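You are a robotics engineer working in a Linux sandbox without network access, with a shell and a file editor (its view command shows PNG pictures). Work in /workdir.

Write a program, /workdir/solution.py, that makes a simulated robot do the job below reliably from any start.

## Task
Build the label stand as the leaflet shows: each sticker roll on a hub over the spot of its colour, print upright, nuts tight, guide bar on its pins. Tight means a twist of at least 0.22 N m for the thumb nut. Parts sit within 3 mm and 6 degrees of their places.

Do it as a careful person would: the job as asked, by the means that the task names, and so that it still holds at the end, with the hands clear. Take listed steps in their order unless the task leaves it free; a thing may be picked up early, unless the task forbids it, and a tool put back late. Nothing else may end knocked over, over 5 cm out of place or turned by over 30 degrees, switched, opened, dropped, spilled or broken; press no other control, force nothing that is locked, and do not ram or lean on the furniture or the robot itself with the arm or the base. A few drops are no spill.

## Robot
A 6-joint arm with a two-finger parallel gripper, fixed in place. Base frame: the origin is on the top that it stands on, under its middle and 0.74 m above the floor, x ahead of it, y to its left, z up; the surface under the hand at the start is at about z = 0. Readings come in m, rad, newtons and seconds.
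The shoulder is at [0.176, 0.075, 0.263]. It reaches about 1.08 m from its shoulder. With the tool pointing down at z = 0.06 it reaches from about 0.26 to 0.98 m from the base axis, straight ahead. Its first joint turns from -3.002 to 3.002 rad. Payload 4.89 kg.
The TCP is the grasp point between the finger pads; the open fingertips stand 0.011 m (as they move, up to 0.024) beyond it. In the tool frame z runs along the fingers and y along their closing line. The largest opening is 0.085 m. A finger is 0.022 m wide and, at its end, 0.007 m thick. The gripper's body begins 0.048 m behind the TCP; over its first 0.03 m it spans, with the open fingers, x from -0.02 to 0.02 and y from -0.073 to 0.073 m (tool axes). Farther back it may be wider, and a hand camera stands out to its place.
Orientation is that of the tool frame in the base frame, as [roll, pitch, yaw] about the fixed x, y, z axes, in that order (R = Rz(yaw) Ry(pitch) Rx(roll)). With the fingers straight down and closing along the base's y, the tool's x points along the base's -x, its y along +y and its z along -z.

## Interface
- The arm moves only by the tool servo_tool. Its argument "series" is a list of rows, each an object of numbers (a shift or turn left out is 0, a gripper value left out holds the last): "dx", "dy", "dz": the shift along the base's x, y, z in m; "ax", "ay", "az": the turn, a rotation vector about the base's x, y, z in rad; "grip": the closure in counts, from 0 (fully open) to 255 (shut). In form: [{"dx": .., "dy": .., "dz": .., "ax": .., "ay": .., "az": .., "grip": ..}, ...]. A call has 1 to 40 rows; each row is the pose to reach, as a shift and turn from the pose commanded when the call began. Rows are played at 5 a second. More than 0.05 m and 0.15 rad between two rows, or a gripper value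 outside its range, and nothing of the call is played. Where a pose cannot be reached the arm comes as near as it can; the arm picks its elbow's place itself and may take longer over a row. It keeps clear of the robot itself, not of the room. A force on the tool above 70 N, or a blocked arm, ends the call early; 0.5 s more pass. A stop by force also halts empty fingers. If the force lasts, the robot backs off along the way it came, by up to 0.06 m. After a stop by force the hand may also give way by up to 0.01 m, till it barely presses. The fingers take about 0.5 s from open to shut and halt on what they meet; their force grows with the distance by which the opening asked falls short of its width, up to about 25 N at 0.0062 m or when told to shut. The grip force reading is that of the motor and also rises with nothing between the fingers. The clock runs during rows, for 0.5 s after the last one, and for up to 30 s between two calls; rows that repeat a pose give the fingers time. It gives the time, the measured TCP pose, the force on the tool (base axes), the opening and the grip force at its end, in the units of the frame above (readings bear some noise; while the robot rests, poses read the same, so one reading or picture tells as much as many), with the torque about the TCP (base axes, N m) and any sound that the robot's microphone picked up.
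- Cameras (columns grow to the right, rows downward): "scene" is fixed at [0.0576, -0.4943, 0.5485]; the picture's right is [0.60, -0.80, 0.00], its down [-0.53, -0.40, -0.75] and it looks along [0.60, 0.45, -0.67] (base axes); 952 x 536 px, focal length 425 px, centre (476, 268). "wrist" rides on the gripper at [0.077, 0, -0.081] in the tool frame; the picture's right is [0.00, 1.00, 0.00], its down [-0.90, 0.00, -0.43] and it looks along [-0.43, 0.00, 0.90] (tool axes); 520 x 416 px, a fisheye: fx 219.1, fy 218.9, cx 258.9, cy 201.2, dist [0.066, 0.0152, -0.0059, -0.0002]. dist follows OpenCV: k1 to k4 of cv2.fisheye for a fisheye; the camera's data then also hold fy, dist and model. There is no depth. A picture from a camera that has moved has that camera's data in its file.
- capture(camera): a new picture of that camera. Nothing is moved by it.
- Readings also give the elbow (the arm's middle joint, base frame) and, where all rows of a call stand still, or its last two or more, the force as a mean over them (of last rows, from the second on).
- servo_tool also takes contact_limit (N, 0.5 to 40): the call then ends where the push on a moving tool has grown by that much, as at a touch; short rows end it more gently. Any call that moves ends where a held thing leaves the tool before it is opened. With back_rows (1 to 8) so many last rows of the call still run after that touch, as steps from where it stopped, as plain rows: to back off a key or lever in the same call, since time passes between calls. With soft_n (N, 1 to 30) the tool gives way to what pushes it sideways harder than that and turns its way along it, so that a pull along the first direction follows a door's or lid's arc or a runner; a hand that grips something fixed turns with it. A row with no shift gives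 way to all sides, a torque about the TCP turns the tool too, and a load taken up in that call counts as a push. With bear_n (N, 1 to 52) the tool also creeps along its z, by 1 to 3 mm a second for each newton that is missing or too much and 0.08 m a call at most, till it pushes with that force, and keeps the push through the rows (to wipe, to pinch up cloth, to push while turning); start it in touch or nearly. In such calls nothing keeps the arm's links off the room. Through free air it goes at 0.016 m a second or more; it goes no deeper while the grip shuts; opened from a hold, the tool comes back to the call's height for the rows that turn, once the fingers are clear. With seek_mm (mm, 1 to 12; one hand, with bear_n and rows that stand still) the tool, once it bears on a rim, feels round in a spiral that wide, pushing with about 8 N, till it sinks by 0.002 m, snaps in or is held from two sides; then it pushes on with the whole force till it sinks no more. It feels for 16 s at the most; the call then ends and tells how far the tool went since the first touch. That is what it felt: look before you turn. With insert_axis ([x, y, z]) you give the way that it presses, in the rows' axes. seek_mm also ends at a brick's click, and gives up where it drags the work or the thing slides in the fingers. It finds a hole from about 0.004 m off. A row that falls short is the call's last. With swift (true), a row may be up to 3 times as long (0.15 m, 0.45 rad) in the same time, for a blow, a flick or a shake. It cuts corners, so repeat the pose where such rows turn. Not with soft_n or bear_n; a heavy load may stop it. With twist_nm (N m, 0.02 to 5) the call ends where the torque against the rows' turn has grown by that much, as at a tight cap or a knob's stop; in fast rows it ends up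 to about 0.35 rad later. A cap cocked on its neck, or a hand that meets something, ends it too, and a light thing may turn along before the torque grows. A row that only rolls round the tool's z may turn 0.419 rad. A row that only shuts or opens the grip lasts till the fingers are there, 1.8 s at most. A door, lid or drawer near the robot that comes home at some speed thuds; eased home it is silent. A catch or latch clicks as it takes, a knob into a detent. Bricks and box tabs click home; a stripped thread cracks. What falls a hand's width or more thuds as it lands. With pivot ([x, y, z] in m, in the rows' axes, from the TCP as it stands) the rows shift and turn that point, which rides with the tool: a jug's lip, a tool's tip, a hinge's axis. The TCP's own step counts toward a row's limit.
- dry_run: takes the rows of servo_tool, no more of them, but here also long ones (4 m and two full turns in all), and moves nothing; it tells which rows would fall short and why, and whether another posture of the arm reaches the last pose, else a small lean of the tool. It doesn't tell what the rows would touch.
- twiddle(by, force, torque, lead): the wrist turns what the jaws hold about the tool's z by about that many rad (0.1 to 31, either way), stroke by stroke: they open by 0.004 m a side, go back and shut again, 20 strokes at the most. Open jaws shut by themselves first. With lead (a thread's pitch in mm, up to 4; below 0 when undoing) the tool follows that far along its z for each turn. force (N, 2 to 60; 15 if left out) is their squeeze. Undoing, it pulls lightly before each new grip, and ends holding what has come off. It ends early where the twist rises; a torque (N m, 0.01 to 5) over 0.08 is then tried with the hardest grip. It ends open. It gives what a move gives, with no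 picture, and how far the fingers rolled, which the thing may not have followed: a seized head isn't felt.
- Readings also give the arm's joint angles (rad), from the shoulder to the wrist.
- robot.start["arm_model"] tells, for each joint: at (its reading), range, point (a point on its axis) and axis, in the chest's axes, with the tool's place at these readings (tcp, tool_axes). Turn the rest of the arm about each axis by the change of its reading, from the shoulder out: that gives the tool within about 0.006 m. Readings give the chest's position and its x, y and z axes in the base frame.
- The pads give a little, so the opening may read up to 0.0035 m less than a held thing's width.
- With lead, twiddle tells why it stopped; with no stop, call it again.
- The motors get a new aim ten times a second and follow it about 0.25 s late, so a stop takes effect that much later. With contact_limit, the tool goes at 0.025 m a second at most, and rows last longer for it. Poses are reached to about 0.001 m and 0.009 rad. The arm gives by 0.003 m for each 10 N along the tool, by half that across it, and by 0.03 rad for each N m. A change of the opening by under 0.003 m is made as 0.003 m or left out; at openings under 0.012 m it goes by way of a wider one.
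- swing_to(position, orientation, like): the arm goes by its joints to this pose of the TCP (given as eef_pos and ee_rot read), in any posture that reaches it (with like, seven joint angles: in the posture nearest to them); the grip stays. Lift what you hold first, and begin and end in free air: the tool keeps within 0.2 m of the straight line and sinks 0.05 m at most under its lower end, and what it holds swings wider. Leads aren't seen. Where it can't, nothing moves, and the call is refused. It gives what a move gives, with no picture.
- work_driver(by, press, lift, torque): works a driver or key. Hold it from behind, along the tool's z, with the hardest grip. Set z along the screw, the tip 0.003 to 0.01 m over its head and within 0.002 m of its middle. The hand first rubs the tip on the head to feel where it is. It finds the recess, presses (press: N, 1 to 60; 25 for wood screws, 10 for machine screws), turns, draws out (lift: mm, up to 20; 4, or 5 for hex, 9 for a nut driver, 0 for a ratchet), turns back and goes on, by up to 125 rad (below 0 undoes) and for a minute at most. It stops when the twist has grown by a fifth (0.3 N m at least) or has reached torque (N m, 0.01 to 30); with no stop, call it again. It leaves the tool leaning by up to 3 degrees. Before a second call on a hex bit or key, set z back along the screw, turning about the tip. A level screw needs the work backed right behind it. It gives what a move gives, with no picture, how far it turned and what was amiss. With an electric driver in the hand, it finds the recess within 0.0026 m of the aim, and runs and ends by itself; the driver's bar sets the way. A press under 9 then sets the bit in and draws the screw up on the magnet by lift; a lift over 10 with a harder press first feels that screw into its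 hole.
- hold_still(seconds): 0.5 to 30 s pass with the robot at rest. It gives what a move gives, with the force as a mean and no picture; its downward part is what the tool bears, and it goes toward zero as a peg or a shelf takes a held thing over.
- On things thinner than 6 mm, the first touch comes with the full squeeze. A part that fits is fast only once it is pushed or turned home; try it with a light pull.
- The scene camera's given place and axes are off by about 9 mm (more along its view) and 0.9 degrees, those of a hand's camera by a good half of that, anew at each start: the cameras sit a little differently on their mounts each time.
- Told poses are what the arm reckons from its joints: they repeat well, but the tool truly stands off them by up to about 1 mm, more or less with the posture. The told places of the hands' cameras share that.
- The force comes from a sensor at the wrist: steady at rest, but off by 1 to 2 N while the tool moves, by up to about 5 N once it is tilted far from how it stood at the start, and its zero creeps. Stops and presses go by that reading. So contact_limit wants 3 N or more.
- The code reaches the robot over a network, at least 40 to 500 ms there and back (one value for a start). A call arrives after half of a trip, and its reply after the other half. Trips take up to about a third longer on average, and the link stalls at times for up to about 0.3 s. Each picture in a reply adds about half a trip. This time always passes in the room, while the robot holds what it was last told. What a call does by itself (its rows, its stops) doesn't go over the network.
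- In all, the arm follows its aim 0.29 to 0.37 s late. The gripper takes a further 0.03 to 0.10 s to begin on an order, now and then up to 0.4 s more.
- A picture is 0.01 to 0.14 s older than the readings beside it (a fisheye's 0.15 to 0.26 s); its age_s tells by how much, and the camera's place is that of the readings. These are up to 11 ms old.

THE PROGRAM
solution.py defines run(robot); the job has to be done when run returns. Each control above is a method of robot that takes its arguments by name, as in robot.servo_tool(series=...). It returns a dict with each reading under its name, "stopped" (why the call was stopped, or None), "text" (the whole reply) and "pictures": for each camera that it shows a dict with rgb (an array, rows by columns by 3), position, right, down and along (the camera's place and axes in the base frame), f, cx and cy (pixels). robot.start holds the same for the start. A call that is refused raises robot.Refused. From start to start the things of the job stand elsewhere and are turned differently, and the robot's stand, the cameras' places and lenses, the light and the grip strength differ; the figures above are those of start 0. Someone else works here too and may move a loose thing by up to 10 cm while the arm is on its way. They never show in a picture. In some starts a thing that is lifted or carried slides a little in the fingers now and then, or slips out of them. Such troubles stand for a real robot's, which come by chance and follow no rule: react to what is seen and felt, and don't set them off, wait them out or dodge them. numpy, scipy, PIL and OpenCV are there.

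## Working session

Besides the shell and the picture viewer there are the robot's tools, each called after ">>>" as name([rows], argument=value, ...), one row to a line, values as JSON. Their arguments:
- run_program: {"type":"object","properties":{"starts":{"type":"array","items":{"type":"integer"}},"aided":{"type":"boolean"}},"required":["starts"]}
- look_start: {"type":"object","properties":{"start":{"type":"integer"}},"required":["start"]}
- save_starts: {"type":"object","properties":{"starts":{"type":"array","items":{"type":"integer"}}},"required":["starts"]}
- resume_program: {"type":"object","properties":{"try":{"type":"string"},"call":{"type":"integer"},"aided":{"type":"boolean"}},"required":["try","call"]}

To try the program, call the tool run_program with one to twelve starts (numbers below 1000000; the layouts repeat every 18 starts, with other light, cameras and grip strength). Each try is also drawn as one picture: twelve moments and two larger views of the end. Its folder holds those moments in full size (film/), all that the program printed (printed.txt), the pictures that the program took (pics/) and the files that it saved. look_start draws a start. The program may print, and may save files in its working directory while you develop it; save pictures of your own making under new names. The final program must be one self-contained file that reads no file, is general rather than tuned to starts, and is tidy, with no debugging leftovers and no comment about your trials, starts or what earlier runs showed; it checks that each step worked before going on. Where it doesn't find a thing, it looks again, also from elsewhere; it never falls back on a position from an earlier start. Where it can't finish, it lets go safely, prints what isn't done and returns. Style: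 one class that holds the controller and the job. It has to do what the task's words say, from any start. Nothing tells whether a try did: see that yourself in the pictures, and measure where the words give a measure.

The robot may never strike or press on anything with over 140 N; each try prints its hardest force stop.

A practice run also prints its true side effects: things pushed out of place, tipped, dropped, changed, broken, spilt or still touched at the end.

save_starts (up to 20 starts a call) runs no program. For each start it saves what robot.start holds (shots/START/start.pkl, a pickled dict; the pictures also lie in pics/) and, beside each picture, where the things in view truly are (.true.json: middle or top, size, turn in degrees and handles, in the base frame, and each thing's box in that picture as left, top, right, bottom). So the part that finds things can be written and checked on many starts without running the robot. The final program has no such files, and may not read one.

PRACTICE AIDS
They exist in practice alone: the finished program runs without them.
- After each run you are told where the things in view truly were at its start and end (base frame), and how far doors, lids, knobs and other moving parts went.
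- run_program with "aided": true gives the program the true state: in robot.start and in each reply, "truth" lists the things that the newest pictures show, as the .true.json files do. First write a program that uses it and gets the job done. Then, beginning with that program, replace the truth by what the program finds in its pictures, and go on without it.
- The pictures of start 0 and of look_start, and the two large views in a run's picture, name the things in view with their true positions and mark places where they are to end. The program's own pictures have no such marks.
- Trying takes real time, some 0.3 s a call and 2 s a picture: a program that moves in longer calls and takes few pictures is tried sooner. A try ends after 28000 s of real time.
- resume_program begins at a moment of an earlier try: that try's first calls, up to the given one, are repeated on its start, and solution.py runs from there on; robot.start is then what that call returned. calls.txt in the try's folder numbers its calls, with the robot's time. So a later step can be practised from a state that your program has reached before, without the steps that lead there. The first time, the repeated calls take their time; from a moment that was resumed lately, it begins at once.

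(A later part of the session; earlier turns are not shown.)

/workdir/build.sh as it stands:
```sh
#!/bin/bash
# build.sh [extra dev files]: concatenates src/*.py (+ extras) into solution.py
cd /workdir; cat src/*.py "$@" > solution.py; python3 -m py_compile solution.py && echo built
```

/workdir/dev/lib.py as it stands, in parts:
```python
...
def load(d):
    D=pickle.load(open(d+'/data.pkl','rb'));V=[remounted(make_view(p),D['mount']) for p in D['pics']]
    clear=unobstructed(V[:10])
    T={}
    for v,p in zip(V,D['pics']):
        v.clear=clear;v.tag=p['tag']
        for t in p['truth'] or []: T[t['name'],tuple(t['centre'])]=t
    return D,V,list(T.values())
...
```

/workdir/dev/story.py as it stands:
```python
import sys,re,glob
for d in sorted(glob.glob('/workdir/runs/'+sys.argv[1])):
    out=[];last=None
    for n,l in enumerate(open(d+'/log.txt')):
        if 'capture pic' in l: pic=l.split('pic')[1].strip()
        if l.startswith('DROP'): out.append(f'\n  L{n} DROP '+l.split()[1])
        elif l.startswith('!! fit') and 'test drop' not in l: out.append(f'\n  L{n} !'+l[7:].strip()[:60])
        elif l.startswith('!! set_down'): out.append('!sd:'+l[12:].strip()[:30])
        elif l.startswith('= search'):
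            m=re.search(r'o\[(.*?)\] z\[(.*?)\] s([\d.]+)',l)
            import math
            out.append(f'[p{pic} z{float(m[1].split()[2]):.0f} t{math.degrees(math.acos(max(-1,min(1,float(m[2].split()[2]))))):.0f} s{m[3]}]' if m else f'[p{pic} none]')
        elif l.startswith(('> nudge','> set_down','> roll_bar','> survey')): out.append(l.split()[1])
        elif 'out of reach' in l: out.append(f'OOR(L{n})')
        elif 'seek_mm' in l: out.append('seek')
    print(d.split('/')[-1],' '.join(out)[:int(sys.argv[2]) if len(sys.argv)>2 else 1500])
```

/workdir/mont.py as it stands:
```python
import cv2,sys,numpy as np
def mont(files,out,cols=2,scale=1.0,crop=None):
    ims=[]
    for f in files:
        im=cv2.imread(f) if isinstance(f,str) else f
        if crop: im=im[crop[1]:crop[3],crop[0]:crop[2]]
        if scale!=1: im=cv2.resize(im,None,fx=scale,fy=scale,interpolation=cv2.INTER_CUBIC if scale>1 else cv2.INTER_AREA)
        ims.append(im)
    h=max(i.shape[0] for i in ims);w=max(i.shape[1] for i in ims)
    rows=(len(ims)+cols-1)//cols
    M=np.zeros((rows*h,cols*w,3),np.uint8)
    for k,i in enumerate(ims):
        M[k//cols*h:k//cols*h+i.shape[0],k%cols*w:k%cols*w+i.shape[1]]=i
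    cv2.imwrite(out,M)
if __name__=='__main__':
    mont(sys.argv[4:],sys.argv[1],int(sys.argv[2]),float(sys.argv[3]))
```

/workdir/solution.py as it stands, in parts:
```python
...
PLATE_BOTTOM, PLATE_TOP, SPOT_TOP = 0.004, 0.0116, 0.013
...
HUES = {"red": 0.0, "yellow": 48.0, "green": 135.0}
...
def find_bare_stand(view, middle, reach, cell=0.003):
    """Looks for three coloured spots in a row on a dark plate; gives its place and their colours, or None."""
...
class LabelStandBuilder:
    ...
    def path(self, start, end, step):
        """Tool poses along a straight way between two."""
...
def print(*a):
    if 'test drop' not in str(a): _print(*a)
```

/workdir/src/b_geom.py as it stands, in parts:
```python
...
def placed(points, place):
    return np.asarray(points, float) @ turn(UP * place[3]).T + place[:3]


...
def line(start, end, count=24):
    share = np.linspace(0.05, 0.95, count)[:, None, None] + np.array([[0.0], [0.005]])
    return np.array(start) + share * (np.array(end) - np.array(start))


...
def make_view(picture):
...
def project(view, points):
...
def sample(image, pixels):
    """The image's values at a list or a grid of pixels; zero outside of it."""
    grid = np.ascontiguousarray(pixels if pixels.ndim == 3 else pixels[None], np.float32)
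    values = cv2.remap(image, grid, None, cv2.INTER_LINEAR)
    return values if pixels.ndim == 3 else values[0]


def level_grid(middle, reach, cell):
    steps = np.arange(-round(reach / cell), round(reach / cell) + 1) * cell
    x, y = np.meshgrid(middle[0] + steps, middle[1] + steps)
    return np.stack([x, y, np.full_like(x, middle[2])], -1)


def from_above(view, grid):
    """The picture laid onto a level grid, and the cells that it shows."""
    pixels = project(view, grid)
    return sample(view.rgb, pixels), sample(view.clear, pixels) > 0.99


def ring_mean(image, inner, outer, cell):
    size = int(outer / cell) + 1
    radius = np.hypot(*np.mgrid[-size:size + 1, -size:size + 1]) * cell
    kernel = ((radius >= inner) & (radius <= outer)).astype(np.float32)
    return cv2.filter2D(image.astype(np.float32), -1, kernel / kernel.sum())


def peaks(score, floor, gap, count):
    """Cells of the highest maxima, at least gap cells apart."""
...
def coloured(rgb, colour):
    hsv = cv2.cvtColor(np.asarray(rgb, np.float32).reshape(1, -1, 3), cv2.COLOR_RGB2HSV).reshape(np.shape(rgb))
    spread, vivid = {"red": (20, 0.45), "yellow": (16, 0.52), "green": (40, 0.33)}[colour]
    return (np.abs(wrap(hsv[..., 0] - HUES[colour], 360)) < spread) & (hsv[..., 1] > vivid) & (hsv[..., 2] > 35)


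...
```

```bash
cd /workdir && sed -n 1,60p runs/024_start90/log.txt | cut -c1-200; cat src/c_stand.py; cat dev/v1.py; python3 dev/story.py '024_*' 1200
```

```text
  #1 t1.8 servo  [ 418.7 -390.   309.9] [ 0.  0. -0.] F [0.1, -0.1, 0.1] op 0.0852  
  #2 t4.8 servo  [ 705.9 -221.2  309.8] [-18.7  -0.2  -0.1] F [-0.3, 0.0, -0.2] op 0.0852  
  #3 capture pic0
  #4 t8.3 servo  [ 395.3 -365.8  309.9] [-47.4  -0.1  -0.2] F [0.4, 0.4, -0.4] op 0.0852  
  #5 capture pic1
  #6 capture pic2
  #7 t12.4 servo  [ 705.8 -221.2  309.9] [-18.9  -0.2  -0.2] F [-0.5, 0.0, -0.5] op 0.0852  
  #8 capture pic3
  #9 t14.9 servo  [ 511.4 -206.4  310.5] [-24.4  -0.1  -0.1] F [0.0, 0.7, 0.0] op 0.0852  
  #10 capture pic4
  #11 capture pic5
  #12 t18.0 servo  [ 706.  -221.7  310.2] [-19.1   0.    0.3] F [-0.2, 0.3, -0.1] op 0.0852  
  #13 capture pic6
  #14 t22.3 servo  [ 226.  -468.1  310. ] [-70.4   0.1  -0. ] F [0.2, 0.2, -0.1] op 0.0852  
  #15 capture pic7
  #16 capture pic8
  #17 t27.1 servo  [ 705.6 -221.6  310.1] [-19.1  -0.3   0. ] F [-0.6, 0.1, -0.1] op 0.0852  
  #18 capture pic9
  #19 t30.0 servo  [556.6 -14.8 310. ] [-1.9 -0.1  0. ] F [0.2, -0.4, 0.1] op 0.0852  
  #20 capture pic10
  #21 capture pic11
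  #22 t33.6 servo  [ 705.4 -222.   310.2] [-18.8   0.1   0.1] F [0.0, 1.0, -0.2] op 0.0852  
  #23 capture pic12
  #24 t38.7 servo  [  30.3 -495.5  310.1] [-93.2   0.1   0.2] F [0.5, 0.1, -0.5] op 0.0852  
  #25 t39.7 servo  [  30.7 -495.2  310.3] [-93.1   0.    0.1] F [0.2, 0.3, -0.4] op 0.0852  
  #26 capture pic13
  #27 capture pic14
  #28 t45.4 servo  [ 705.5 -221.2  310.1] [-19.    0.3  -0.2] F [0.1, 0.6, 0.0] op 0.0852  
  #29 t46.4 servo  [ 705.4 -221.3  310.1] [-19.    0.2  -0.1] F [0.1, 0.4, -0.2] op 0.0852  
  #30 capture pic15
  #31 t47.8 servo  [ 705.4 -221.3  310.1] [-19.    0.2  -0.1] F [-0.4, 0.5, -0.2] op 0.0852  
  #32 t49.4 servo  [ 705.4 -221.3  310.1] [-19.    0.2  -0.1] F [0.1, 0.4, -0.3] op 0.0852  
  #33 capture pic16
  #34 t52.9 servo  [ 395.4 -366.1  310.5] [-47.4  -0.1   0.1] F [0.4, 0.5, -0.2] op 0.0852  
  #35 capture pic17
  #36 capture pic18
  #37 t56.7 servo  [ 705.8 -221.6  310.3] [-19.   -0.2  -0.1] F [0.3, 0.3, -0.3] op 0.0852  
  #38 capture pic19
  #39 t59.2 servo  [ 511.2 -206.2  310.1] [-24.4   0.    0. ] F [-0.2, 0.7, -0.4] op 0.0852  
  #40 capture pic20
  #41 capture pic21
  #42 t63.2 servo  [ 705.5 -221.9  309.9] [-19.1  -0.2  -0. ] F [-0.3, 0.6, -0.3] op 0.0852  
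  #43 capture pic22
  #44 t67.5 servo  [ 226.4 -468.4  309.8] [-70.3  -0.1  -0. ] F [0.1, 0.7, -0.3] op 0.0852  
  #45 capture pic23
  #46 capture pic24
  #47 t72.3 servo  [ 706.  -221.8  310. ] [-19.2  -0.2  -0.1] F [-0.2, 0.4, -0.2] op 0.0852  
  #48 capture pic25
  #49 t75.2 servo  [557.  -15.3 310.1] [-1.7  0.  -0.2] F [0.2, 0.3, -0.3] op 0.0852  
  #50 capture pic26
  #51 capture pic27
  #52 t79.6 servo  [ 705.3 -221.3  310.1] [-19.   -0.1   0.1] F [0.4, 0.3, -0.6] op 0.0852  
  #53 capture pic28
  #54 t84.6 servo  [  30.5 -495.9  309.5] [-93.3   0.2   0.1] F [-0.1, 1.0, -0.6] op 0.0852  
  #55 t85.6 servo  [  31.  -495.7  309.6] [-93.3   0.2   0. ] F [0.0, 0.5, -0.3] op 0.0852  
  #56 capture pic29
  #57 capture pic30
  #58 t92.2 servo  [ 705.9 -221.7  310.3] [-19.   -0.2  -0.1] F [-0.4, 0.2, -0.6] op 0.0852  
  #59 t93.2 servo  [ 705.9 -221.7  310.3] [-19.   -0.2  -0.1] F [0.0, 0.3, -0.6] op 0.0852  
  #60 capture pic31
# ---------------------------------------------------------------- finding the stand

def stud_points(z):
    return np.array([[k * STUD_PITCH, 0.0, z] for k in (-1, 0, 1)])


def stand_outline(eye, place):
    """The rims of the spots and the plate's silhouette, in the stand's frame."""
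    x, y, _ = unplaced(eye, place)
    side_in_view = (y < PLATE_BACK, x > PLATE_HALF_LENGTH, y > PLATE_FRONT, x < -PLATE_HALF_LENGTH)
    plate = rectangle(PLATE_HALF_LENGTH, PLATE_BACK, PLATE_FRONT, np.where(side_in_view, PLATE_BOTTOM, PLATE_TOP), (48, 24))
    return np.concatenate([plate] + [circle(SPOT_RADIUS, SPOT_TOP, k * STUD_PITCH, 60) for k in (-1, 0, 1)])


def find_bare_stand(view, middle, reach, cell=0.003):
    """Looks for three coloured spots in a row on a dark plate; gives its place and their colours, or None."""
    grid = level_grid([middle[0], middle[1], SPOT_TOP], reach, cell)
    rgb, _ = from_above(view, grid)
    spots = {}
    for colour in HUES:
        mask = coloured(rgb, colour)
        score = ring_mean(mask, 0.0, 0.033, cell) - ring_mean(mask, 0.040, 0.048, cell)
        spots[colour] = [(grid[at], score[at]) for at in peaks(score, 0.5, 0.04 / cell, 6)]
    best, best_score = None, 0.0
    for colours in permutations(HUES):
        for row in product(*(spots[colour] for colour in colours)):
            points = np.array([point for point, _ in row])
            along = points[2] - points[0]
            place = np.r_[points.mean(0)[:2], 0.0, np.arctan2(along[1], along[0])]
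            miss = np.abs(placed(stud_points(SPOT_TOP), place) - points).max()
            if miss > 0.015:
                continue
            front, behind = (np.median(sample(view.rgb, project(view, placed(
                line([-0.1, y, SPOT_TOP], [0.1, y, SPOT_TOP])[:, 0], place)))) for y in (0.055, -0.064))
            score = sum(value for _, value in row) - 50 * miss
            if front < 0.85 * behind and score > best_score:
                best, best_score = SimpleNamespace(place=place, colours=colours, pixels=project(view, points)), score
    return best


def calibrate(views, sightings):
    """The stand's place and the wrist camera's seat on its mount, from several views of the spots."""
    spread = np.array([0.03, 0.03, 0.003, 0.1] + [0.005] * 3 + [0.012] * 3)
    guess = np.r_[sightings[0].place, np.zeros(6)]

    def misfit(change):
        numbers = guess + change * spread
        spots = placed(stud_points(SPOT_TOP), numbers[:4])
        return np.concatenate([(project(remounted(view, numbers[4:]), spots) - sighting.pixels).ravel()
                               for view, sighting in zip(views, sightings)] + [change])

    def model(numbers):
        return [(remounted(view, numbers[4:]), placed(outline, numbers[:4])) for view, outline in zip(views, outlines)]

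    outlines = [stand_outline(view.position, guess[:4]) for view in views]
    rough = guess + spread * least_squares(misfit, np.zeros(10), loss="soft_l1").x
    numbers = fit_outlines(model, rough, spread, (5, 3, 2, 1.5))
    support = np.median([edge_support(view, outline)[0] for view, outline in model(numbers)])
    return numbers[:4], numbers[4:], support


def track_stand(view, place, parts, spans, twist):
    """The stand's place near a known one, and how well the edges in view bear it out (None if too few are)."""
    outline = stand_outline(view.position, place)
    outline = outline[in_sight(placed(outline[:, 0], place), view.position, parts)]
    place = fit_outlines(lambda trial: [(view, placed(outline, trial))], place, [0.002, 0.002, 0.0, twist], spans)
    support, seen = edge_support(view, placed(outline, place))
    return place, support if seen * len(outline) > 50 else None


def find_moved_stand(view, place, colours, cell=0.003):
    """Rough places near the old one where the stand's outline and the rims of its spots show."""
    grid = level_grid(place[:3] + UP * SPOT_TOP, 0.3, cell)
    rgb, shown = from_above(view, grid)
    edges = np.clip(np.hypot(*np.gradient(np.log(cv2.GaussianBlur(rgb.max(2), (0, 0), 1.0) + 8))), 0, 0.1) * 10 * shown
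    rims = [ring_mean(coloured(rgb, colour), 0.030, SPOT_RADIUS, cell) for colour in colours]
    found = []
    for yaw in place[3] + np.arange(-0.8, 0.8, 0.04):
        def summed(image, points, yaw=yaw):
            kernel = np.zeros((105, 105), np.float32)
            columns, rows = np.round(placed(points, np.array([0, 0, 0, yaw]))[:, :2] / cell + 52).astype(int).T
            kernel[rows, columns] = 1.0
            return cv2.filter2D(image.astype(np.float32), -1, kernel / kernel.sum())

        score = summed(edges, stand_outline(place[:3], place)[:, 0])
        score += sum(summed(rim, stud[None]) for rim, stud in zip(rims, stud_points(0.0))) / 3
        found += [(score[at], np.r_[grid[at][:2], place[2], yaw]) for at in peaks(score, 0.5, 1, 1)]
    return [guess for _, guess in sorted(found, key=lambda item: -item[0])[:4]]


import sys,pickle,cv2,numpy as np
sys.path.insert(0,'/workdir')
from mont import mont
d=pickle.load(open(f'runs/{sys.argv[1]}/data.pkl','rb'))
ims=[cv2.cvtColor(np.asarray(d['pics'][int(i)]['rgb']),cv2.COLOR_RGB2BGR) for i in sys.argv[2:]]
mont(ims,'view/a.png',min(3,len(ims)) if len(ims)!=4 else 2,1.0 if len(ims)>4 else 1.4)
024_start75 
  L130 DROP hub [p34 z-1 t0 s0.80] seek survey 
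  L289 DROP roll [p92 none] survey survey 
  L421 !no loose roll is to be seen [p136 none] survey survey 
  L551 !no loose roll is to be seen [p180 none] survey survey 
  L681 !no loose roll is to be seen [p224 none] survey survey 
  L811 !no loose roll is to be seen [p268 none] survey survey 
  L941 !no loose roll is to be seen
024_start77 
  L93 DROP hub [p24 z-1 t0 s0.76] 
  L171 DROP hub [p42 z-1 t0 s0.68] seek 
  L256 DROP roll [p56 z-2 t0 s0.77]
024_start83 
  L243 DROP roll [p51 z-1 t0 s0.80] 
  L368 DROP nut [p76 z18 t180 s1.00] set_down [p82 z19 t89 s0.66] set_down [p88 z-1 t0 s0.88] 
  L570 DROP guide
024_start86 
  L163 !the roll slipped out of the fingers [p37 z-1 t0 s0.79] 
  L245 DROP roll [p55 z-2 t0 s0.85] 
  L368 DROP nut OOR(L374) [p76 z-1 t0 s0.85] seek 
  L508 DROP nut survey 
  L562 DROP guide [p110 z-0 t0 s0.97]
024_start90 
024_start98 
  L88 DROP hub [p23 z-0 t0 s0.79] 
  L209 DROP roll [p48 z-1 t0 s0.80] 
  L306 DROP roll 
  L370 DROP nut OOR(L386) [p76 z-1 t0 s0.89]
```

View /workdir/runs/024_start90/film.png

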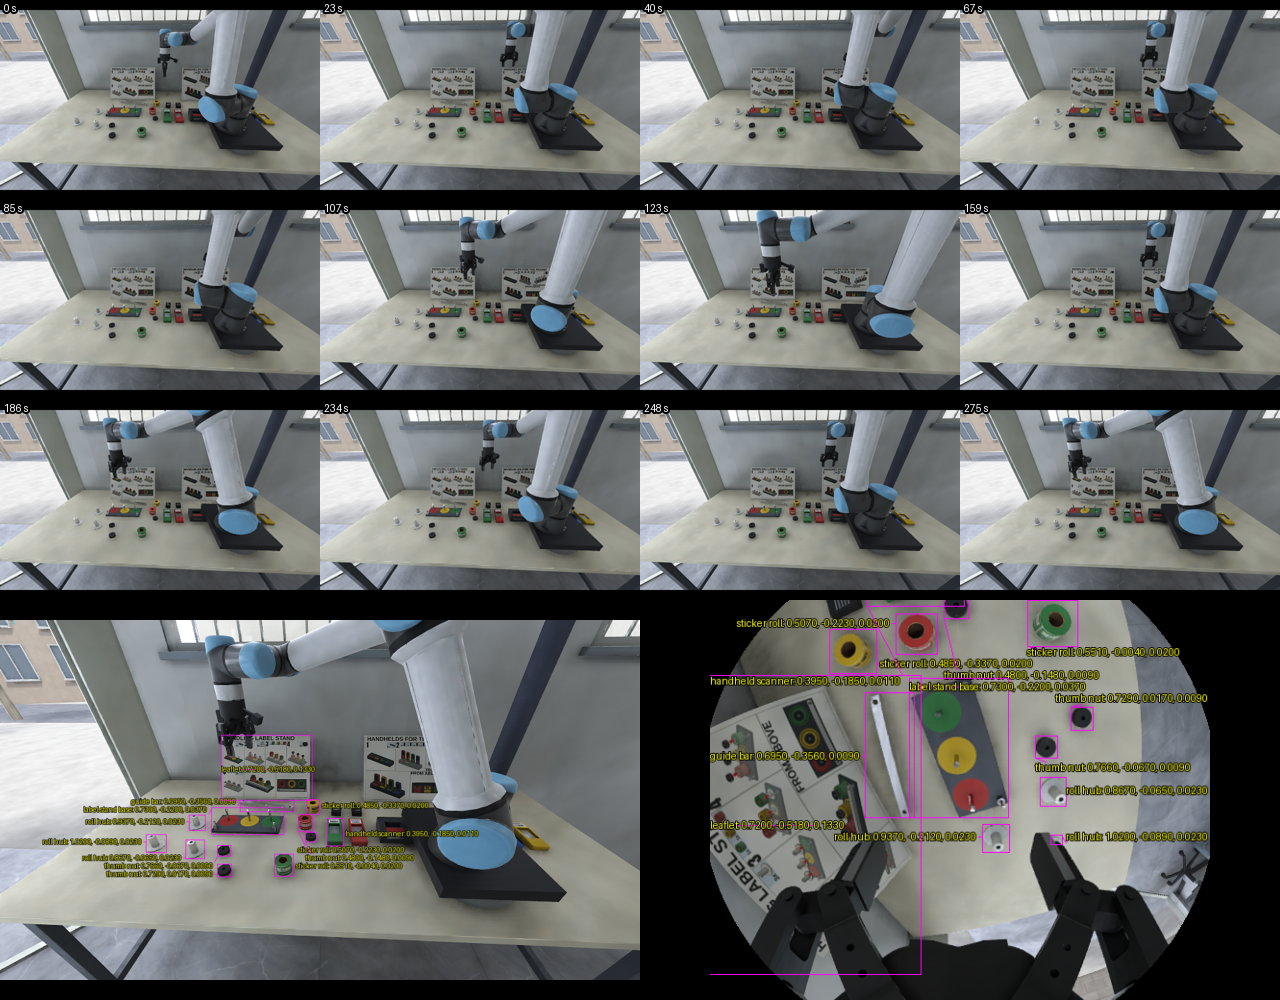

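```bash
cd /workdir && cat src/b_geom.py && ./build.sh && cat > /tmp/t.py <<'E'
import sys,pickle,numpy as np,cv2
sys.path.insert(0,'/workdir')
from solution import *
d=pickle.load(open('runs/024_start90/data.pkl','rb'))
for i in (0,1,2,4,5,7,10):
    p=d['pics'][i];v=make_view(p)
    s=find_bare_stand(v,np.array([.73,-.22,0]),0.35)
    print(i,v.rgb.shape,s and s.place)
    grid = level_grid([.73,-.22, SPOT_TOP], .35, .003);cell=.003
    rgb,_=from_above(v,grid)
    for c in HUES:
        mask=coloured(rgb,c)
        score = ring_mean(mask, 0.0, 0.033, cell) - ring_mean(mask, 0.040, 0.048, cell)
        print('  ',c,[(grid[at].round(3),score[at].round(2)) for at in peaks(score,0.2,0.04/cell,3)])
    place=np.array([.73,-.234,0,0])
    print('  ',[np.median(sample(v.rgb, project(v, placed(line([-0.1, y, SPOT_TOP], [0.1, y, SPOT_TOP])[:, 0], place)))) for y in (0.055, -0.064)])
E
python3 /tmp/t.py; python3 dev/v1.py 024_start90 0 4
```

```text
# ---------------------------------------------------------------- geometry

def unit(v):
    return v / (np.linalg.norm(v, axis=-1, keepdims=True) + 1e-12)


def wrap(angle, period=2 * np.pi):
    return (angle + period / 2) % period - period / 2


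def turn(vector):
    return Rotation.from_rotvec(vector).as_matrix()


def turn_between(start, end):
    return Rotation.from_matrix(end @ start.T).as_rotvec()


def tool_axes(yaw, tilt=0.0, lean=0.0):
    """The tool's axes; a positive tilt swings the camera up over the fingers."""
    return Rotation.from_euler("ZYX", [yaw, tilt, lean]).as_matrix() @ TOOL_DOWN


def tool_angles(axes):
    return Rotation.from_matrix(axes @ TOOL_DOWN).as_euler("ZYX")


def placed(points, place):
    return np.asarray(points, float) @ turn(UP * place[3]).T + place[:3]


def unplaced(points, place):
    return (points - place[:3]) @ turn(UP * place[3])


def circle(radius, z, x=0.0, count=48):
    """An outline: pairs of close points, which give a point of an edge and its direction."""
    angle = np.linspace(0, 2 * np.pi, count, endpoint=False)[:, None] + [0.0, 0.01]
    return np.stack([x + radius * np.cos(angle), radius * np.sin(angle), np.full_like(angle, z)], -1)


def line(start, end, count=24):
    share = np.linspace(0.05, 0.95, count)[:, None, None] + np.array([[0.0], [0.005]])
    return np.array(start) + share * (np.array(end) - np.array(start))


def rectangle(half_length, back, front, heights, counts):
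    corners = [(-half_length, back), (half_length, back), (half_length, front), (-half_length, front)]
    return np.concatenate([line([*corners[k], z], [*corners[(k + 1) % 4], z], counts[k % 2])
                           for k, z in enumerate(np.broadcast_to(heights, 4))])


# ---------------------------------------------------------------- pictures

def make_view(picture):
    rgb = np.asarray(picture["rgb"], np.float32)
    axes = Rotation.from_matrix(np.column_stack([picture[k] for k in ("right", "down", "along")])).as_matrix()
    return SimpleNamespace(
        rgb=rgb, smooth=cv2.GaussianBlur(rgb, (0, 0), 0.7), clear=np.ones(rgb.shape[:2], np.float32), blockers=[],
        position=np.array(picture["position"], float), axes=axes,
        focal=np.array([picture["f"], picture.get("fy", picture["f"])]), centre=np.array([picture["cx"], picture["cy"]]),
        fisheye=np.array(picture["dist"]) if picture.get("model") == "fisheye" else None)


def remounted(view, mount):
    """The view with its camera shifted and turned on its mount."""
    moved = {"position": view.position + view.axes @ mount[:3], "axes": view.axes @ turn(mount[3:])}
    return SimpleNamespace(**{**vars(view), **moved})


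def project(view, points):
    ray = (points - view.position) @ view.axes
    off_axis = np.hypot(ray[..., 0], ray[..., 1]) + 1e-12
    angle = np.minimum(np.arctan2(off_axis, ray[..., 2]), 1.5)
    if view.fisheye is None:
        radius = np.tan(angle)
    else:
        radius = angle * np.polyval([*view.fisheye[::-1], 1.0], angle ** 2)
    return ray[..., :2] * (radius / off_axis)[..., None] * view.focal + view.centre


def sample(image, pixels):
    """The image's values at a list or a grid of pixels; zero outside of it."""
    grid = np.ascontiguousarray(pixels if pixels.ndim == 3 else pixels[None], np.float32)
    values = cv2.remap(image, grid, None, cv2.INTER_LINEAR)
    return values if pixels.ndim == 3 else values[0]


def level_grid(middle, reach, cell):
    steps = np.arange(-round(reach / cell), round(reach / cell) + 1) * cell
    x, y = np.meshgrid(middle[0] + steps, middle[1] + steps)
    return np.stack([x, y, np.full_like(x, middle[2])], -1)


def from_above(view, grid):
    """The picture laid onto a level grid, and the cells that it shows."""
    pixels = project(view, grid)
    return sample(view.rgb, pixels), sample(view.clear, pixels) > 0.99


def ring_mean(image, inner, outer, cell):
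    size = int(outer / cell) + 1
    radius = np.hypot(*np.mgrid[-size:size + 1, -size:size + 1]) * cell
    kernel = ((radius >= inner) & (radius <= outer)).astype(np.float32)
    return cv2.filter2D(image.astype(np.float32), -1, kernel / kernel.sum())


def peaks(score, floor, gap, count):
    """Cells of the highest maxima, at least gap cells apart."""
    score = score.astype(np.float32)
    found = []
    while len(found) < count:
        _, best, _, (column, row) = cv2.minMaxLoc(score)
        if best < floor:
            break
        found.append((row, column))
        cv2.circle(score, (column, row), int(gap), floor - 1.0, -1)
    return found


def coloured(rgb, colour):
    hsv = cv2.cvtColor(np.asarray(rgb, np.float32).reshape(1, -1, 3), cv2.COLOR_RGB2HSV).reshape(np.shape(rgb))
    spread, vivid = {"red": (20, 0.45), "yellow": (16, 0.52), "green": (40, 0.33)}[colour]
    return (np.abs(wrap(hsv[..., 0] - HUES[colour], 360)) < spread) & (hsv[..., 1] > vivid) & (hsv[..., 2] > 35)


def find_edges(view, outline, span):
    """The strongest edge within span pixels across each point of an outline."""
    ends = project(view, outline)
    normal = unit(ends[:, 1] - ends[:, 0])[:, ::-1] * [1, -1]
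    offsets = np.arange(-span - 2, span + 2.01, 0.25)
    pixels = ends[:, :1] + normal[:, None] * offsets[:, None]
    slope = 4 * np.linalg.norm(gaussian_filter1d(sample(view.rgb, pixels), 2.5, axis=1, order=1), axis=-1)
    best = 8 + slope[:, 8:-8].argmax(1)
    before, peak, after = (slope[np.arange(len(best)), best + k] for k in (-1, 0, 1))
    offset = offsets[best] + 0.125 * np.clip((before - after) / (before - 2 * peak + after - 1e-9), -1, 1)
    seen = sample(view.clear, pixels).min(1) > 0.99
    sharp = seen & (peak >= before) & (peak >= after)
    return SimpleNamespace(pixel=ends[:, 0] + normal * offset[:, None], normal=normal, offset=offset, seen=seen,
                           weight=sharp * np.clip(peak / 8.0, 0.0, 1.0))


def fit_outlines(model, guess, spread, spans):
    """Fits the numbers for which model(numbers), a list of (view, outline), lies on the pictures' edges.

    spread tells how far each number may lie from its guess.
    """
    guess, spread = np.array(guess, float), np.array(spread, float)
    change = np.zeros(len(guess))
    for span in spans:
        edges = [find_edges(view, outline, span) for view, outline in model(guess + change * spread)]

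        def misfit(trial, edges=edges, scale=span / 5):
            miss = np.concatenate([((project(view, outline[:, 0]) - edge.pixel) * edge.normal).sum(1)
                                   for (view, outline), edge in zip(model(guess + trial * spread), edges)])
            robust = scale * np.sign(miss) * np.sqrt(np.log1p((miss / scale) ** 2))
            return np.r_[robust * np.concatenate([edge.weight for edge in edges]), 0.5 * trial]

        change = least_squares(misfit, change, method="lm", max_nfev=12 * (len(guess) + 1)).x
    return guess + change * spread


def edge_support(view, outline):
    """The share of an outline's visible points that lie on an edge of their direction, and the visible share."""
    edge = find_edges(view, outline, 1.25)
    across, along = (np.linalg.norm(sample(view.smooth, edge.pixel + step) - sample(view.smooth, edge.pixel - step), axis=1)
                     for step in (edge.normal, edge.normal[:, ::-1] * [1, -1]))
    hits = (edge.weight > 0.15) & (across > 2.5 * along)
    return hits.sum() / max(edge.seen.sum(), 1), edge.seen.mean()


built
0 (416, 520, 3) None
   red [(array([ 0.499, -0.226,  0.013]), np.float32(0.93)), (array([ 0.814, -0.235,  0.013]), np.float32(0.85)), (array([ 0.64 , -0.505,  0.013]), np.float32(0.79))]
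   yellow []
   green []
   [np.float32(62.698242), np.float32(125.7251)]
1 (416, 520, 3) None
   red [(array([ 0.511, -0.22 ,  0.013]), np.float32(0.9)), (array([ 0.811, -0.232,  0.013]), np.float32(0.71)), (array([ 0.379, -0.325,  0.013]), np.float32(0.61))]
   yellow []
   green []
   [np.float32(72.921875), np.float32(125.864746)]
2 (536, 952, 3) [ 0.709      -0.222       0.          0.01785525]
   red [(array([ 0.793, -0.22 ,  0.013]), np.float32(0.97)), (array([ 0.49 , -0.244,  0.013]), np.float32(0.71)), (array([ 0.643, -0.544,  0.013]), np.float32(0.39))]
   yellow [(array([ 0.709, -0.223,  0.013]), np.float32(0.96)), (array([ 0.463, -0.322,  0.013]), np.float32(0.65)), (array([ 0.466, -0.361,  0.013]), np.float32(0.55))]
   green [(array([ 0.625, -0.223,  0.013]), np.float32(0.92)), (array([ 0.379, -0.127,  0.013]), np.float32(0.72)), (array([ 0.541, -0.019,  0.013]), np.float32(0.5))]
   [np.float32(68.2793), np.float32(136.57812)]
4 (416, 520, 3) None
   red [(array([ 0.508, -0.226,  0.013]), np.float32(0.88)), (array([ 0.811, -0.232,  0.013]), np.float32(0.79)), (array([ 0.847, -0.526,  0.013]), np.float32(0.51))]
   yellow []
   green []
   [np.float32(74.75586), np.float32(126.677734)]
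5 (536, 952, 3) [ 0.709      -0.222       0.          0.01785525]
   red [(array([ 0.793, -0.22 ,  0.013]), np.float32(0.98)), (array([ 0.49 , -0.244,  0.013]), np.float32(0.71)), (array([ 0.64 , -0.544,  0.013]), np.float32(0.38))]
   yellow [(array([ 0.709, -0.223,  0.013]), np.float32(0.97)), (array([ 0.463, -0.322,  0.013]), np.float32(0.65)), (array([ 0.466, -0.361,  0.013]), np.float32(0.54))]
   green [(array([ 0.625, -0.223,  0.013]), np.float32(0.92)), (array([ 0.379, -0.127,  0.013]), np.float32(0.71)), (array([ 0.541, -0.019,  0.013]), np.float32(0.51))]
   [np.float32(68.56836), np.float32(137.82031)]
7 (416, 520, 3) None
   red [(array([ 0.526, -0.208,  0.013]), np.float32(0.76)), (array([ 0.811, -0.232,  0.013]), np.float32(0.66)), (array([ 0.493, -0.229,  0.013]), np.float32(0.55))]
   yellow []
   green []
   [np.float32(75.44824), np.float32(133.3789)]
10 (416, 520, 3) None
   red [(array([ 0.508, -0.232,  0.013]), np.float32(0.91)), (array([ 0.664, -0.526,  0.013]), np.float32(0.63)), (array([ 0.379, -0.331,  0.013]), np.float32(0.53))]
   yellow []
   green []
   [np.float32(70.87793), np.float32(128.22656)]
```

View /workdir/view/a.png

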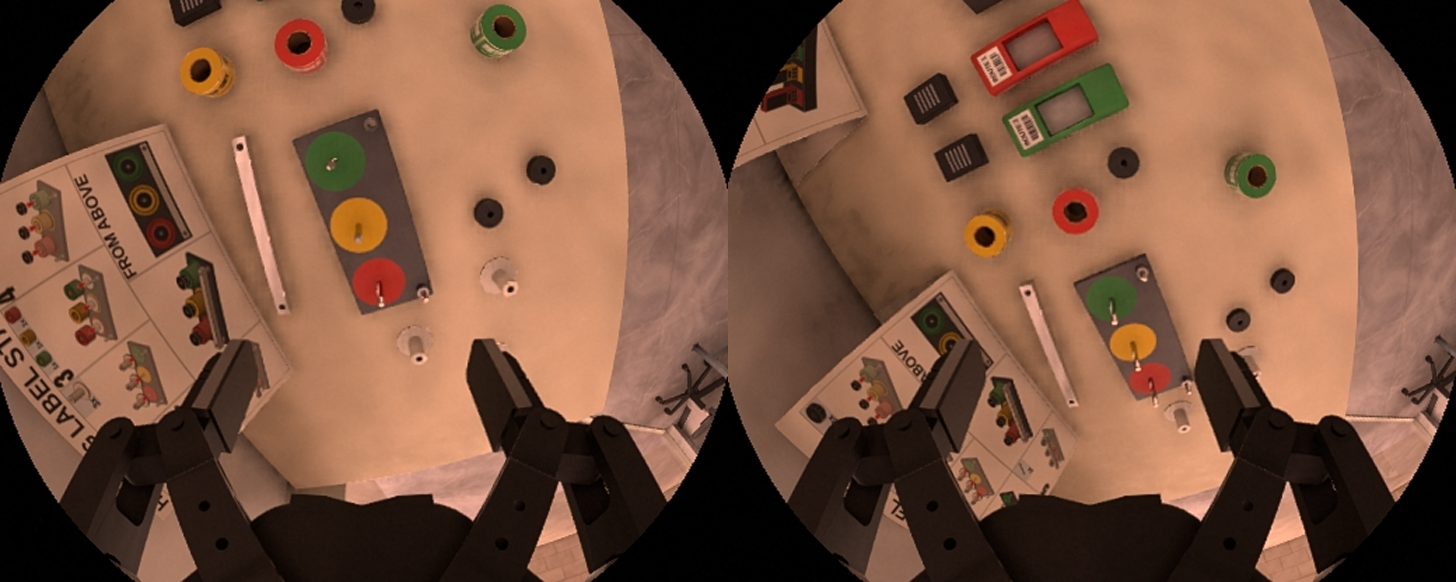

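>>> save_starts(starts=[200,201,202,203,204,205,206,207,208,209,210,211,212,213,214,215,216,217,218,219])

```text
shots/200: start.pkl, pics/000_scene.true.json, pics/000_wrist.true.json
shots/201: start.pkl, pics/000_scene.true.json, pics/000_wrist.true.json
shots/202: start.pkl, pics/000_scene.true.json, pics/000_wrist.true.json
shots/203: start.pkl, pics/000_scene.true.json, pics/000_wrist.true.json
shots/204: start.pkl, pics/000_scene.true.json, pics/000_wrist.true.json
shots/205: start.pkl, pics/000_scene.true.json, pics/000_wrist.true.json
shots/206: start.pkl, pics/000_scene.true.json, pics/000_wrist.true.json
shots/207: start.pkl, pics/000_scene.true.json, pics/000_wrist.true.json
shots/208: start.pkl, pics/000_scene.true.json, pics/000_wrist.true.json
shots/209: start.pkl, pics/000_scene.true.json, pics/000_wrist.true.json
shots/210: start.pkl, pics/000_scene.true.json, pics/000_wrist.true.json
shots/211: start.pkl, pics/000_scene.true.json, pics/000_wrist.true.json
shots/212: start.pkl, pics/000_scene.true.json, pics/000_wrist.true.json
shots/213: start.pkl, pics/000_scene.true.json, pics/000_wrist.true.json
shots/214: start.pkl, pics/000_scene.true.json, pics/000_wrist.true.json
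shots/215: start.pkl, pics/000_scene.true.json, pics/000_wrist.true.json
shots/216: start.pkl, pics/000_scene.true.json, pics/000_wrist.true.json
shots/217: start.pkl, pics/000_scene.true.json, pics/000_wrist.true.json
shots/218: start.pkl, pics/000_scene.true.json, pics/000_wrist.true.json
shots/219: start.pkl, pics/000_scene.true.json, pics/000_wrist.true.json
```

```bash
cd /workdir && cat src/d_parts.py; grep -n "rgb\|coloured\|smooth" src/d_z_fallen.py src/e_map.py; ls shots | wc -l; ls shots/200; df -h . | tail -1
```

```text
# ---------------------------------------------------------------- finding the parts

def new_part(kind, origin, axes=np.eye(3), colour=None):
    return SimpleNamespace(kind=kind, origin=np.array(origin, float), axes=axes, colour=colour, support=0.0, seen=0.0)


def on_part(points, part):
    return np.asarray(points) @ part.axes.T + part.origin


def middle_of(part):
    return on_part(UP * part.kind.height / 2, part)


def as_stack(part):
    """The part's bulk as a stack of cylinders, with the frame that it stands in."""
    if part.kind is BAR:
        return SimpleNamespace(origin=middle_of(part), axes=part.axes[:, [1, 2, 0]],
                               stack=[(0.011, -BAR_HALF_LENGTH, BAR_HALF_LENGTH)])
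    return SimpleNamespace(origin=part.origin, axes=part.axes, stack=part.kind.stack)


def extent(part, direction):
    """How far the part reaches from its middle in a direction."""
    bulk = as_stack(part)
    *across, along = direction @ bulk.axes
    return (bulk.origin - middle_of(part)) @ direction + max(
        z * along + min(radius, part.kind.radius) * np.hypot(*across) for radius, *ends in bulk.stack for z in ends)


def lowest(part):
    return middle_of(part)[2] - extent(part, -UP)


def hidden_by_stack(points, eye, stack, margin=-0.0002):
    along = unit(eye - points)[:, None] * np.arange(0.001, 0.2, 0.0015)[:, None] + points[:, None]
    radius = np.hypot(along[..., 0], along[..., 1])
    return np.any([((radius < r + margin) & (along[..., 2] > low - margin) & (along[..., 2] < high + margin)).any(1)
                   for r, low, high in stack], axis=0)


def in_sight(points, eye, parts):
    """Which of the points none of the parts hides."""
    seen = np.ones(len(points), bool)
    for bulk in map(as_stack, parts):
        seen &= ~hidden_by_stack((points - bulk.origin) @ bulk.axes, (eye - bulk.origin) @ bulk.axes, bulk.stack, 0.003)
    return seen


def bar_outline(part):
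    """The edges of the bar's upper face."""
    quarter = round(np.arctan2(-part.axes[2, 1], part.axes[2, 2]) / (np.pi / 2))
    pieces = [rectangle(BAR_HALF_LENGTH, -BAR.radius, BAR.radius, BAR.radius, (36, 6))]
    if quarter % 2 == 0:
        pieces += [circle(BAR.bore, BAR.radius, x, 20) for x in (-PIN_X, PIN_X)]
    return np.concatenate(pieces) @ turn([quarter * np.pi / 2, 0.0, 0.0]).T + UP * BAR.radius


def round_outline(kind, eye):
    """The rims and flanks of a round part that show from the eye."""
    below, above = eye[2] < 0, eye[2] > kind.height
    pieces = [circle(kind.bore, z, count=24) for z, shows in ((0.0, below), (kind.height, above)) if shows]
    for radius, low, high in kind.stack:
        if high - low < 0.01:
            pieces.append(circle(radius, high if kind is HUB and not below else low))
            continue
        margin = LABEL_MARGIN * (kind is ROLL)
        pieces.append(circle(radius, high - margin * (not above)))
        if kind is not HUB:
            pieces.append(circle(radius, low + margin * (not below)))
        distance = np.hypot(*eye[:2])
        if distance > 2 * radius:
            for side in (-1, 1):
                angle = np.arctan2(eye[1], eye[0]) + side * np.arccos(radius / distance)
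                x, y = radius * np.cos(angle), radius * np.sin(angle)
                pieces.append(line([x, y, low], [x, y, high], round(330 * (high - low))))
    outline = np.concatenate(pieces)
    return outline[~hidden_by_stack(outline[:, 0], eye, kind.stack)]


def part_outline(part, view):
    """The part's edges that this view can see, in the part's own frame."""
    if part.kind is BAR:
        return bar_outline(part)
    return round_outline(part.kind, (view.position - part.origin) @ part.axes)


def fit_part(views, part, spread, spans, frame=np.eye(3)):
    """The part moved onto its edges; spread limits its shifts along the frame's axes and its turns about them."""
    outlines = [part_outline(part, view) for view in views]
    shown = [in_sight(on_part(outline[:, 0], part), view.position, view.blockers)
             for view, outline in zip(views, outlines)]
    pairs = [(view, outline[mask]) for view, outline, mask in zip(views, outlines, shown) if mask.sum() > 8]
    if not pairs:
        return new_part(part.kind, part.origin, part.axes, part.colour)
    top = UP * part.kind.height

    def moved(numbers):
        axes = turn(frame @ numbers[3:]) @ part.axes
        return new_part(part.kind, part.origin + frame @ numbers[:3] + (part.axes - axes) @ top, axes, part.colour)

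    def model(numbers):
        trial = moved(numbers)
        return [(view, on_part(outline, trial)) for view, outline in pairs]

    numbers = fit_outlines(model, np.zeros(6), spread, spans)
    fitted = moved(numbers)
    support, seen = np.array([edge_support(view, outline) for view, outline in model(numbers)]).T
    counts = seen * [len(outline) for _, outline in pairs]
    fitted.support, fitted.seen = support @ counts / max(counts.sum(), 1), counts.sum() / sum(map(len, outlines))
    return fitted


def ring_colours(view, part, radius, z, x=0.0):
    return sample(view.rgb, project(view, on_part(circle(radius, z, x)[:, 0], part)))


def dark_bores(view, middle, reach, z, cell=0.001):
    """Points at height z where a small dark hole lies in a face that is lighter all round."""
    grid = level_grid([middle[0], middle[1], z], reach, cell)
    rgb, shown = from_above(view, grid)
    grey = cv2.GaussianBlur(rgb.mean(2), (0, 0), 0.0012 / cell)
    radius = np.hypot(*np.mgrid[-9:10, -9:10]) * cell
    darkest_around = cv2.erode(grey, (np.abs(radius - 0.007) < 0.0005).astype(np.uint8))
    score = (darkest_around - grey) / (darkest_around + 20) * shown
    return [grid[at] for at in peaks(score, 0.1, 0.01 / cell, 40)]


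def guess_parts(view, kind, middle, reach, floor):
    """Places where an upright part of this kind may stand on a level floor."""
    top = floor + kind.height
    if kind is HUB:
        return [new_part(HUB, point - UP * HUB.height) for point in dark_bores(view, middle, reach, top)]
    if kind is BAR:
        return [new_part(BAR, (a + b) / 2 - UP * BAR.height, turn(UP * np.arctan2(b[1] - a[1], b[0] - a[0])))
                for a, b in combinations(dark_bores(view, middle, reach + PIN_X, top), 2)
                if abs(np.linalg.norm(a - b) - 2 * PIN_X) < 0.006]
    cell = 0.002
    grid = level_grid([middle[0], middle[1], top if kind is ROLL else (floor + top) / 2], reach, cell)
    rgb, shown = from_above(view, grid)
    if kind is NUT:
        grey = rgb.max(2)
        scores = {None: 1.1 - ring_mean(grey, 0.0, 0.018, cell) / (ring_mean(grey, 0.022, 0.028, cell) + 1)}
    else:
        masks = {colour: coloured(rgb, colour) for colour in HUES}
        grey = rgb.max(2)
        hole = np.clip(1.3 - ring_mean(grey, 0.0, 0.011, cell) / (ring_mean(grey, 0.015, 0.025, cell) + 1), 0, 1)
        scores = {colour: ring_mean(mask, 0.015, 0.026, cell) * hole for colour, mask in masks.items()}
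    return [new_part(kind, [*grid[at][:2], floor], colour=colour)
            for colour, score in scores.items() for at in peaks(score * shown, 0.45, 0.03 / cell, 14)]


def looks_right(view, part):
    """Whether the part's faces have the shades of its kind."""
    kind = part.kind
    if kind is BAR:
        return all(np.median(ring_colours(view, part, 0.002, kind.height, x))
                   < 0.85 * np.median(ring_colours(view, part, 0.007, kind.height, x)) for x in (-PIN_X, PIN_X))
    if kind is ROLL:
        face = ring_colours(view, part, 0.020, kind.height)
        return coloured(face, part.colour).mean() > 0.75
    around = np.median(ring_colours(view, part, kind.radius + 0.015, 0.0).max(1))
    if kind is NUT:
        face = np.concatenate([ring_colours(view, part, radius, kind.height) for radius in (0.008, 0.014)]).max(1)
        return np.percentile(face, 95) < 0.7 * around and np.ptp(np.percentile(face, [5, 95])) < 0.25 * around
    face = np.concatenate([ring_colours(view, part, 0.0085, kind.height), ring_colours(view, part, 0.022, 0.004)])
    return np.percentile(face.min(1), 10) > 0.5 * around and np.median(np.ptp(face, axis=1) / (face.max(1) + 1)) < 0.25


def find_parts(view, kind, middle, reach, floor):
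    """The upright parts of a kind that the view shows around a point, the clearest first."""
    spread = [0.005, 0.005, 0.0, 0.0, 0.0, 0.03 if kind is BAR else 0.0]
    fitted = [fit_part([view], guess, spread, (4, 2, 1.5))
              for guess in guess_parts(view, kind, middle, reach, floor) if kind is NUT or looks_right(view, guess)]
    return sorted((part for part in fitted if part.seen > 0.6 and part.support > 0.55 and looks_right(view, part)),
                  key=lambda part: -part.support)


def find_held(view, part, tool):
    """The held part near where it was: between the pads it can slide down, and turn about their closing line."""
    free = [0.003, 0.0003, 0.003, 0.003, 0.1, 0.01 * (part.kind is BAR)]

    def refitted(drop, angle, spans=(8, 5, 3)):
        axes = turn(tool[:, 1] * angle) @ part.axes
        origin = part.origin + (part.axes - axes)[:, 2] * part.kind.height - UP * drop
        rough = fit_part([view], new_part(part.kind, origin, axes, part.colour), free, spans, tool)
        return fit_part([view], rough, free, (2, 1.5), tool)

    fits = [refitted(0.0, 0.0, ())]
    if part.kind is not BAR and fits[0].support > 0.5:
        rim = circle(part.kind.stack[-1][0], part.kind.height)[:, 0]
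        shift = np.linalg.norm(project(view, on_part(rim, fits[0])) - project(view, on_part(rim, part)), axis=1)
        if shift.mean() < 1.5:
            return part
    for angles in ((0.0,), (-0.25, 0.25), (-0.55, 0.55, -0.85, 0.85)):
        fits += [refitted(*change) for change in product(np.arange(0.0, 0.8 * part.kind.height, 0.005), angles)]
        best = max(fits, key=lambda fit: fit.support - 0.3 * np.linalg.norm(fit.axes[:, 2] - part.axes[:, 2]))
        if best.support > 0.65:
            break
    return best if best.support > 0.5 else None


def unobstructed(views):
    """The wrist picture's pixels that the open hand doesn't cover: the hand is dark in every view."""
    greys = [cv2.GaussianBlur(view.rgb.max(2), (0, 0), 1.0) for view in views]
    hand = (np.max([grey / np.percentile(grey, 80) for grey in greys], axis=0) < 0.55).astype(np.uint8)
    hand = cv2.morphologyEx(hand, cv2.MORPH_CLOSE, np.ones((9, 9), np.uint8))
    return 1.0 - cv2.dilate(hand, np.ones((5, 5), np.uint8)).astype(np.float32)


src/d_z_fallen.py:5:    down, right = np.gradient(np.log(view.smooth + 10), axis=(0, 1))
src/d_z_fallen.py:57:    rgb = sample(view.rgb, project(view, on_part(points, bulk)))
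src/d_z_fallen.py:58:    light = rgb.max(1) / np.median(view.rgb.max(2)[view.clear > 0])
src/d_z_fallen.py:60:        return min(1.0, 2.6 * coloured(rgb, part.colour).mean())
src/d_z_fallen.py:62:        return np.mean((light < 0.6) & (saturation(rgb) < 0.4) | brassy(rgb))
src/d_z_fallen.py:63:    return np.mean((light > 0.35) & (saturation(rgb) < 0.35))
src/d_z_fallen.py:66:def saturation(rgb):
src/d_z_fallen.py:67:    return np.ptp(rgb, axis=-1) / (rgb.max(-1) + 1)
src/d_z_fallen.py:70:def brassy(rgb):
src/d_z_fallen.py:71:    return (saturation(rgb) > 0.4) & (rgb[..., 0] > rgb[..., 1]) & (rgb[..., 1] > 0.6 * rgb[..., 0])
src/d_z_fallen.py:92:            shade = np.log(sample(view.rgb, project(view, on_part(side, part))) + 10)
src/e_map.py:5:    rgb, shown = from_above(view, grid)
src/e_map.py:8:    shade = np.log(cv2.GaussianBlur(rgb, (0, 0), 0.7) + 8)
src/e_map.py:14:    sunlit = (light > 0.1) & ((shade[..., 0] > shade[..., 2] - 0.02) | (rgb[..., 0] > 240))
58
pics
start.pkl
/dev/vda        252G   11G   71G  14% /
```

>>> save_starts(starts=[220,221,222,223,224,225,226,227,228,229,230,231,232,233,234,235,236,237,238,239])

```text
shots/220: start.pkl, pics/000_scene.true.json, pics/000_wrist.true.json
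shots/221: start.pkl, pics/000_scene.true.json, pics/000_wrist.true.json
shots/222: start.pkl, pics/000_scene.true.json, pics/000_wrist.true.json
shots/223: start.pkl, pics/000_scene.true.json, pics/000_wrist.true.json
shots/224: start.pkl, pics/000_scene.true.json, pics/000_wrist.true.json
shots/225: start.pkl, pics/000_scene.true.json, pics/000_wrist.true.json
shots/226: start.pkl, pics/000_scene.true.json, pics/000_wrist.true.json
shots/227: start.pkl, pics/000_scene.true.json, pics/000_wrist.true.json
shots/228: start.pkl, pics/000_scene.true.json, pics/000_wrist.true.json
shots/229: start.pkl, pics/000_scene.true.json, pics/000_wrist.true.json
shots/230: start.pkl, pics/000_scene.true.json, pics/000_wrist.true.json
shots/231: start.pkl, pics/000_scene.true.json, pics/000_wrist.true.json
shots/232: start.pkl, pics/000_scene.true.json, pics/000_wrist.true.json
shots/233: start.pkl, pics/000_scene.true.json, pics/000_wrist.true.json
shots/234: start.pkl, pics/000_scene.true.json, pics/000_wrist.true.json
shots/235: start.pkl, pics/000_scene.true.json, pics/000_wrist.true.json
shots/236: start.pkl, pics/000_scene.true.json, pics/000_wrist.true.json
shots/237: start.pkl, pics/000_scene.true.json, pics/000_wrist.true.json
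shots/238: start.pkl, pics/000_scene.true.json, pics/000_wrist.true.json
shots/239: start.pkl, pics/000_scene.true.json, pics/000_wrist.true.json
```

>>> save_starts(starts=[240,241,242,243,244,245,246,247,248,249,250,251,252,253,254,255,256,257,258,259])

```text
shots/240: start.pkl, pics/000_scene.true.json, pics/000_wrist.true.json
shots/241: start.pkl, pics/000_scene.true.json, pics/000_wrist.true.json
shots/242: start.pkl, pics/000_scene.true.json, pics/000_wrist.true.json
shots/243: start.pkl, pics/000_scene.true.json, pics/000_wrist.true.json
shots/244: start.pkl, pics/000_scene.true.json, pics/000_wrist.true.json
shots/245: start.pkl, pics/000_scene.true.json, pics/000_wrist.true.json
shots/246: start.pkl, pics/000_scene.true.json, pics/000_wrist.true.json
shots/247: start.pkl, pics/000_scene.true.json, pics/000_wrist.true.json
shots/248: start.pkl, pics/000_scene.true.json, pics/000_wrist.true.json
shots/249: start.pkl, pics/000_scene.true.json, pics/000_wrist.true.json
shots/250: start.pkl, pics/000_scene.true.json, pics/000_wrist.true.json
shots/251: start.pkl, pics/000_scene.true.json, pics/000_wrist.true.json
shots/252: start.pkl, pics/000_scene.true.json, pics/000_wrist.true.json
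shots/253: start.pkl, pics/000_scene.true.json, pics/000_wrist.true.json
shots/254: start.pkl, pics/000_scene.true.json, pics/000_wrist.true.json
shots/255: start.pkl, pics/000_scene.true.json, pics/000_wrist.true.json
shots/256: start.pkl, pics/000_scene.true.json, pics/000_wrist.true.json
shots/257: start.pkl, pics/000_scene.true.json, pics/000_wrist.true.json
shots/258: start.pkl, pics/000_scene.true.json, pics/000_wrist.true.json
shots/259: start.pkl, pics/000_scene.true.json, pics/000_wrist.true.json
```

>>> save_starts(starts=[260,261,262,263,264,265,266,267,268,269,270,271,272,273,274,275,276,277,278,279])

```text
shots/260: start.pkl, pics/000_scene.true.json, pics/000_wrist.true.json
shots/261: start.pkl, pics/000_scene.true.json, pics/000_wrist.true.json
shots/262: start.pkl, pics/000_scene.true.json, pics/000_wrist.true.json
shots/263: start.pkl, pics/000_scene.true.json, pics/000_wrist.true.json
shots/264: start.pkl, pics/000_scene.true.json, pics/000_wrist.true.json
shots/265: start.pkl, pics/000_scene.true.json, pics/000_wrist.true.json
shots/266: start.pkl, pics/000_scene.true.json, pics/000_wrist.true.json
shots/267: start.pkl, pics/000_scene.true.json, pics/000_wrist.true.json
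shots/268: start.pkl, pics/000_scene.true.json, pics/000_wrist.true.json
shots/269: start.pkl, pics/000_scene.true.json, pics/000_wrist.true.json
shots/270: start.pkl, pics/000_scene.true.json, pics/000_wrist.true.json
shots/271: start.pkl, pics/000_scene.true.json, pics/000_wrist.true.json
shots/272: start.pkl, pics/000_scene.true.json, pics/000_wrist.true.json
shots/273: start.pkl, pics/000_scene.true.json, pics/000_wrist.true.json
shots/274: start.pkl, pics/000_scene.true.json, pics/000_wrist.true.json
shots/275: start.pkl, pics/000_scene.true.json, pics/000_wrist.true.json
shots/276: start.pkl, pics/000_scene.true.json, pics/000_wrist.true.json
shots/277: start.pkl, pics/000_scene.true.json, pics/000_wrist.true.json
shots/278: start.pkl, pics/000_scene.true.json, pics/000_wrist.true.json
shots/279: start.pkl, pics/000_scene.true.json, pics/000_wrist.true.json
```

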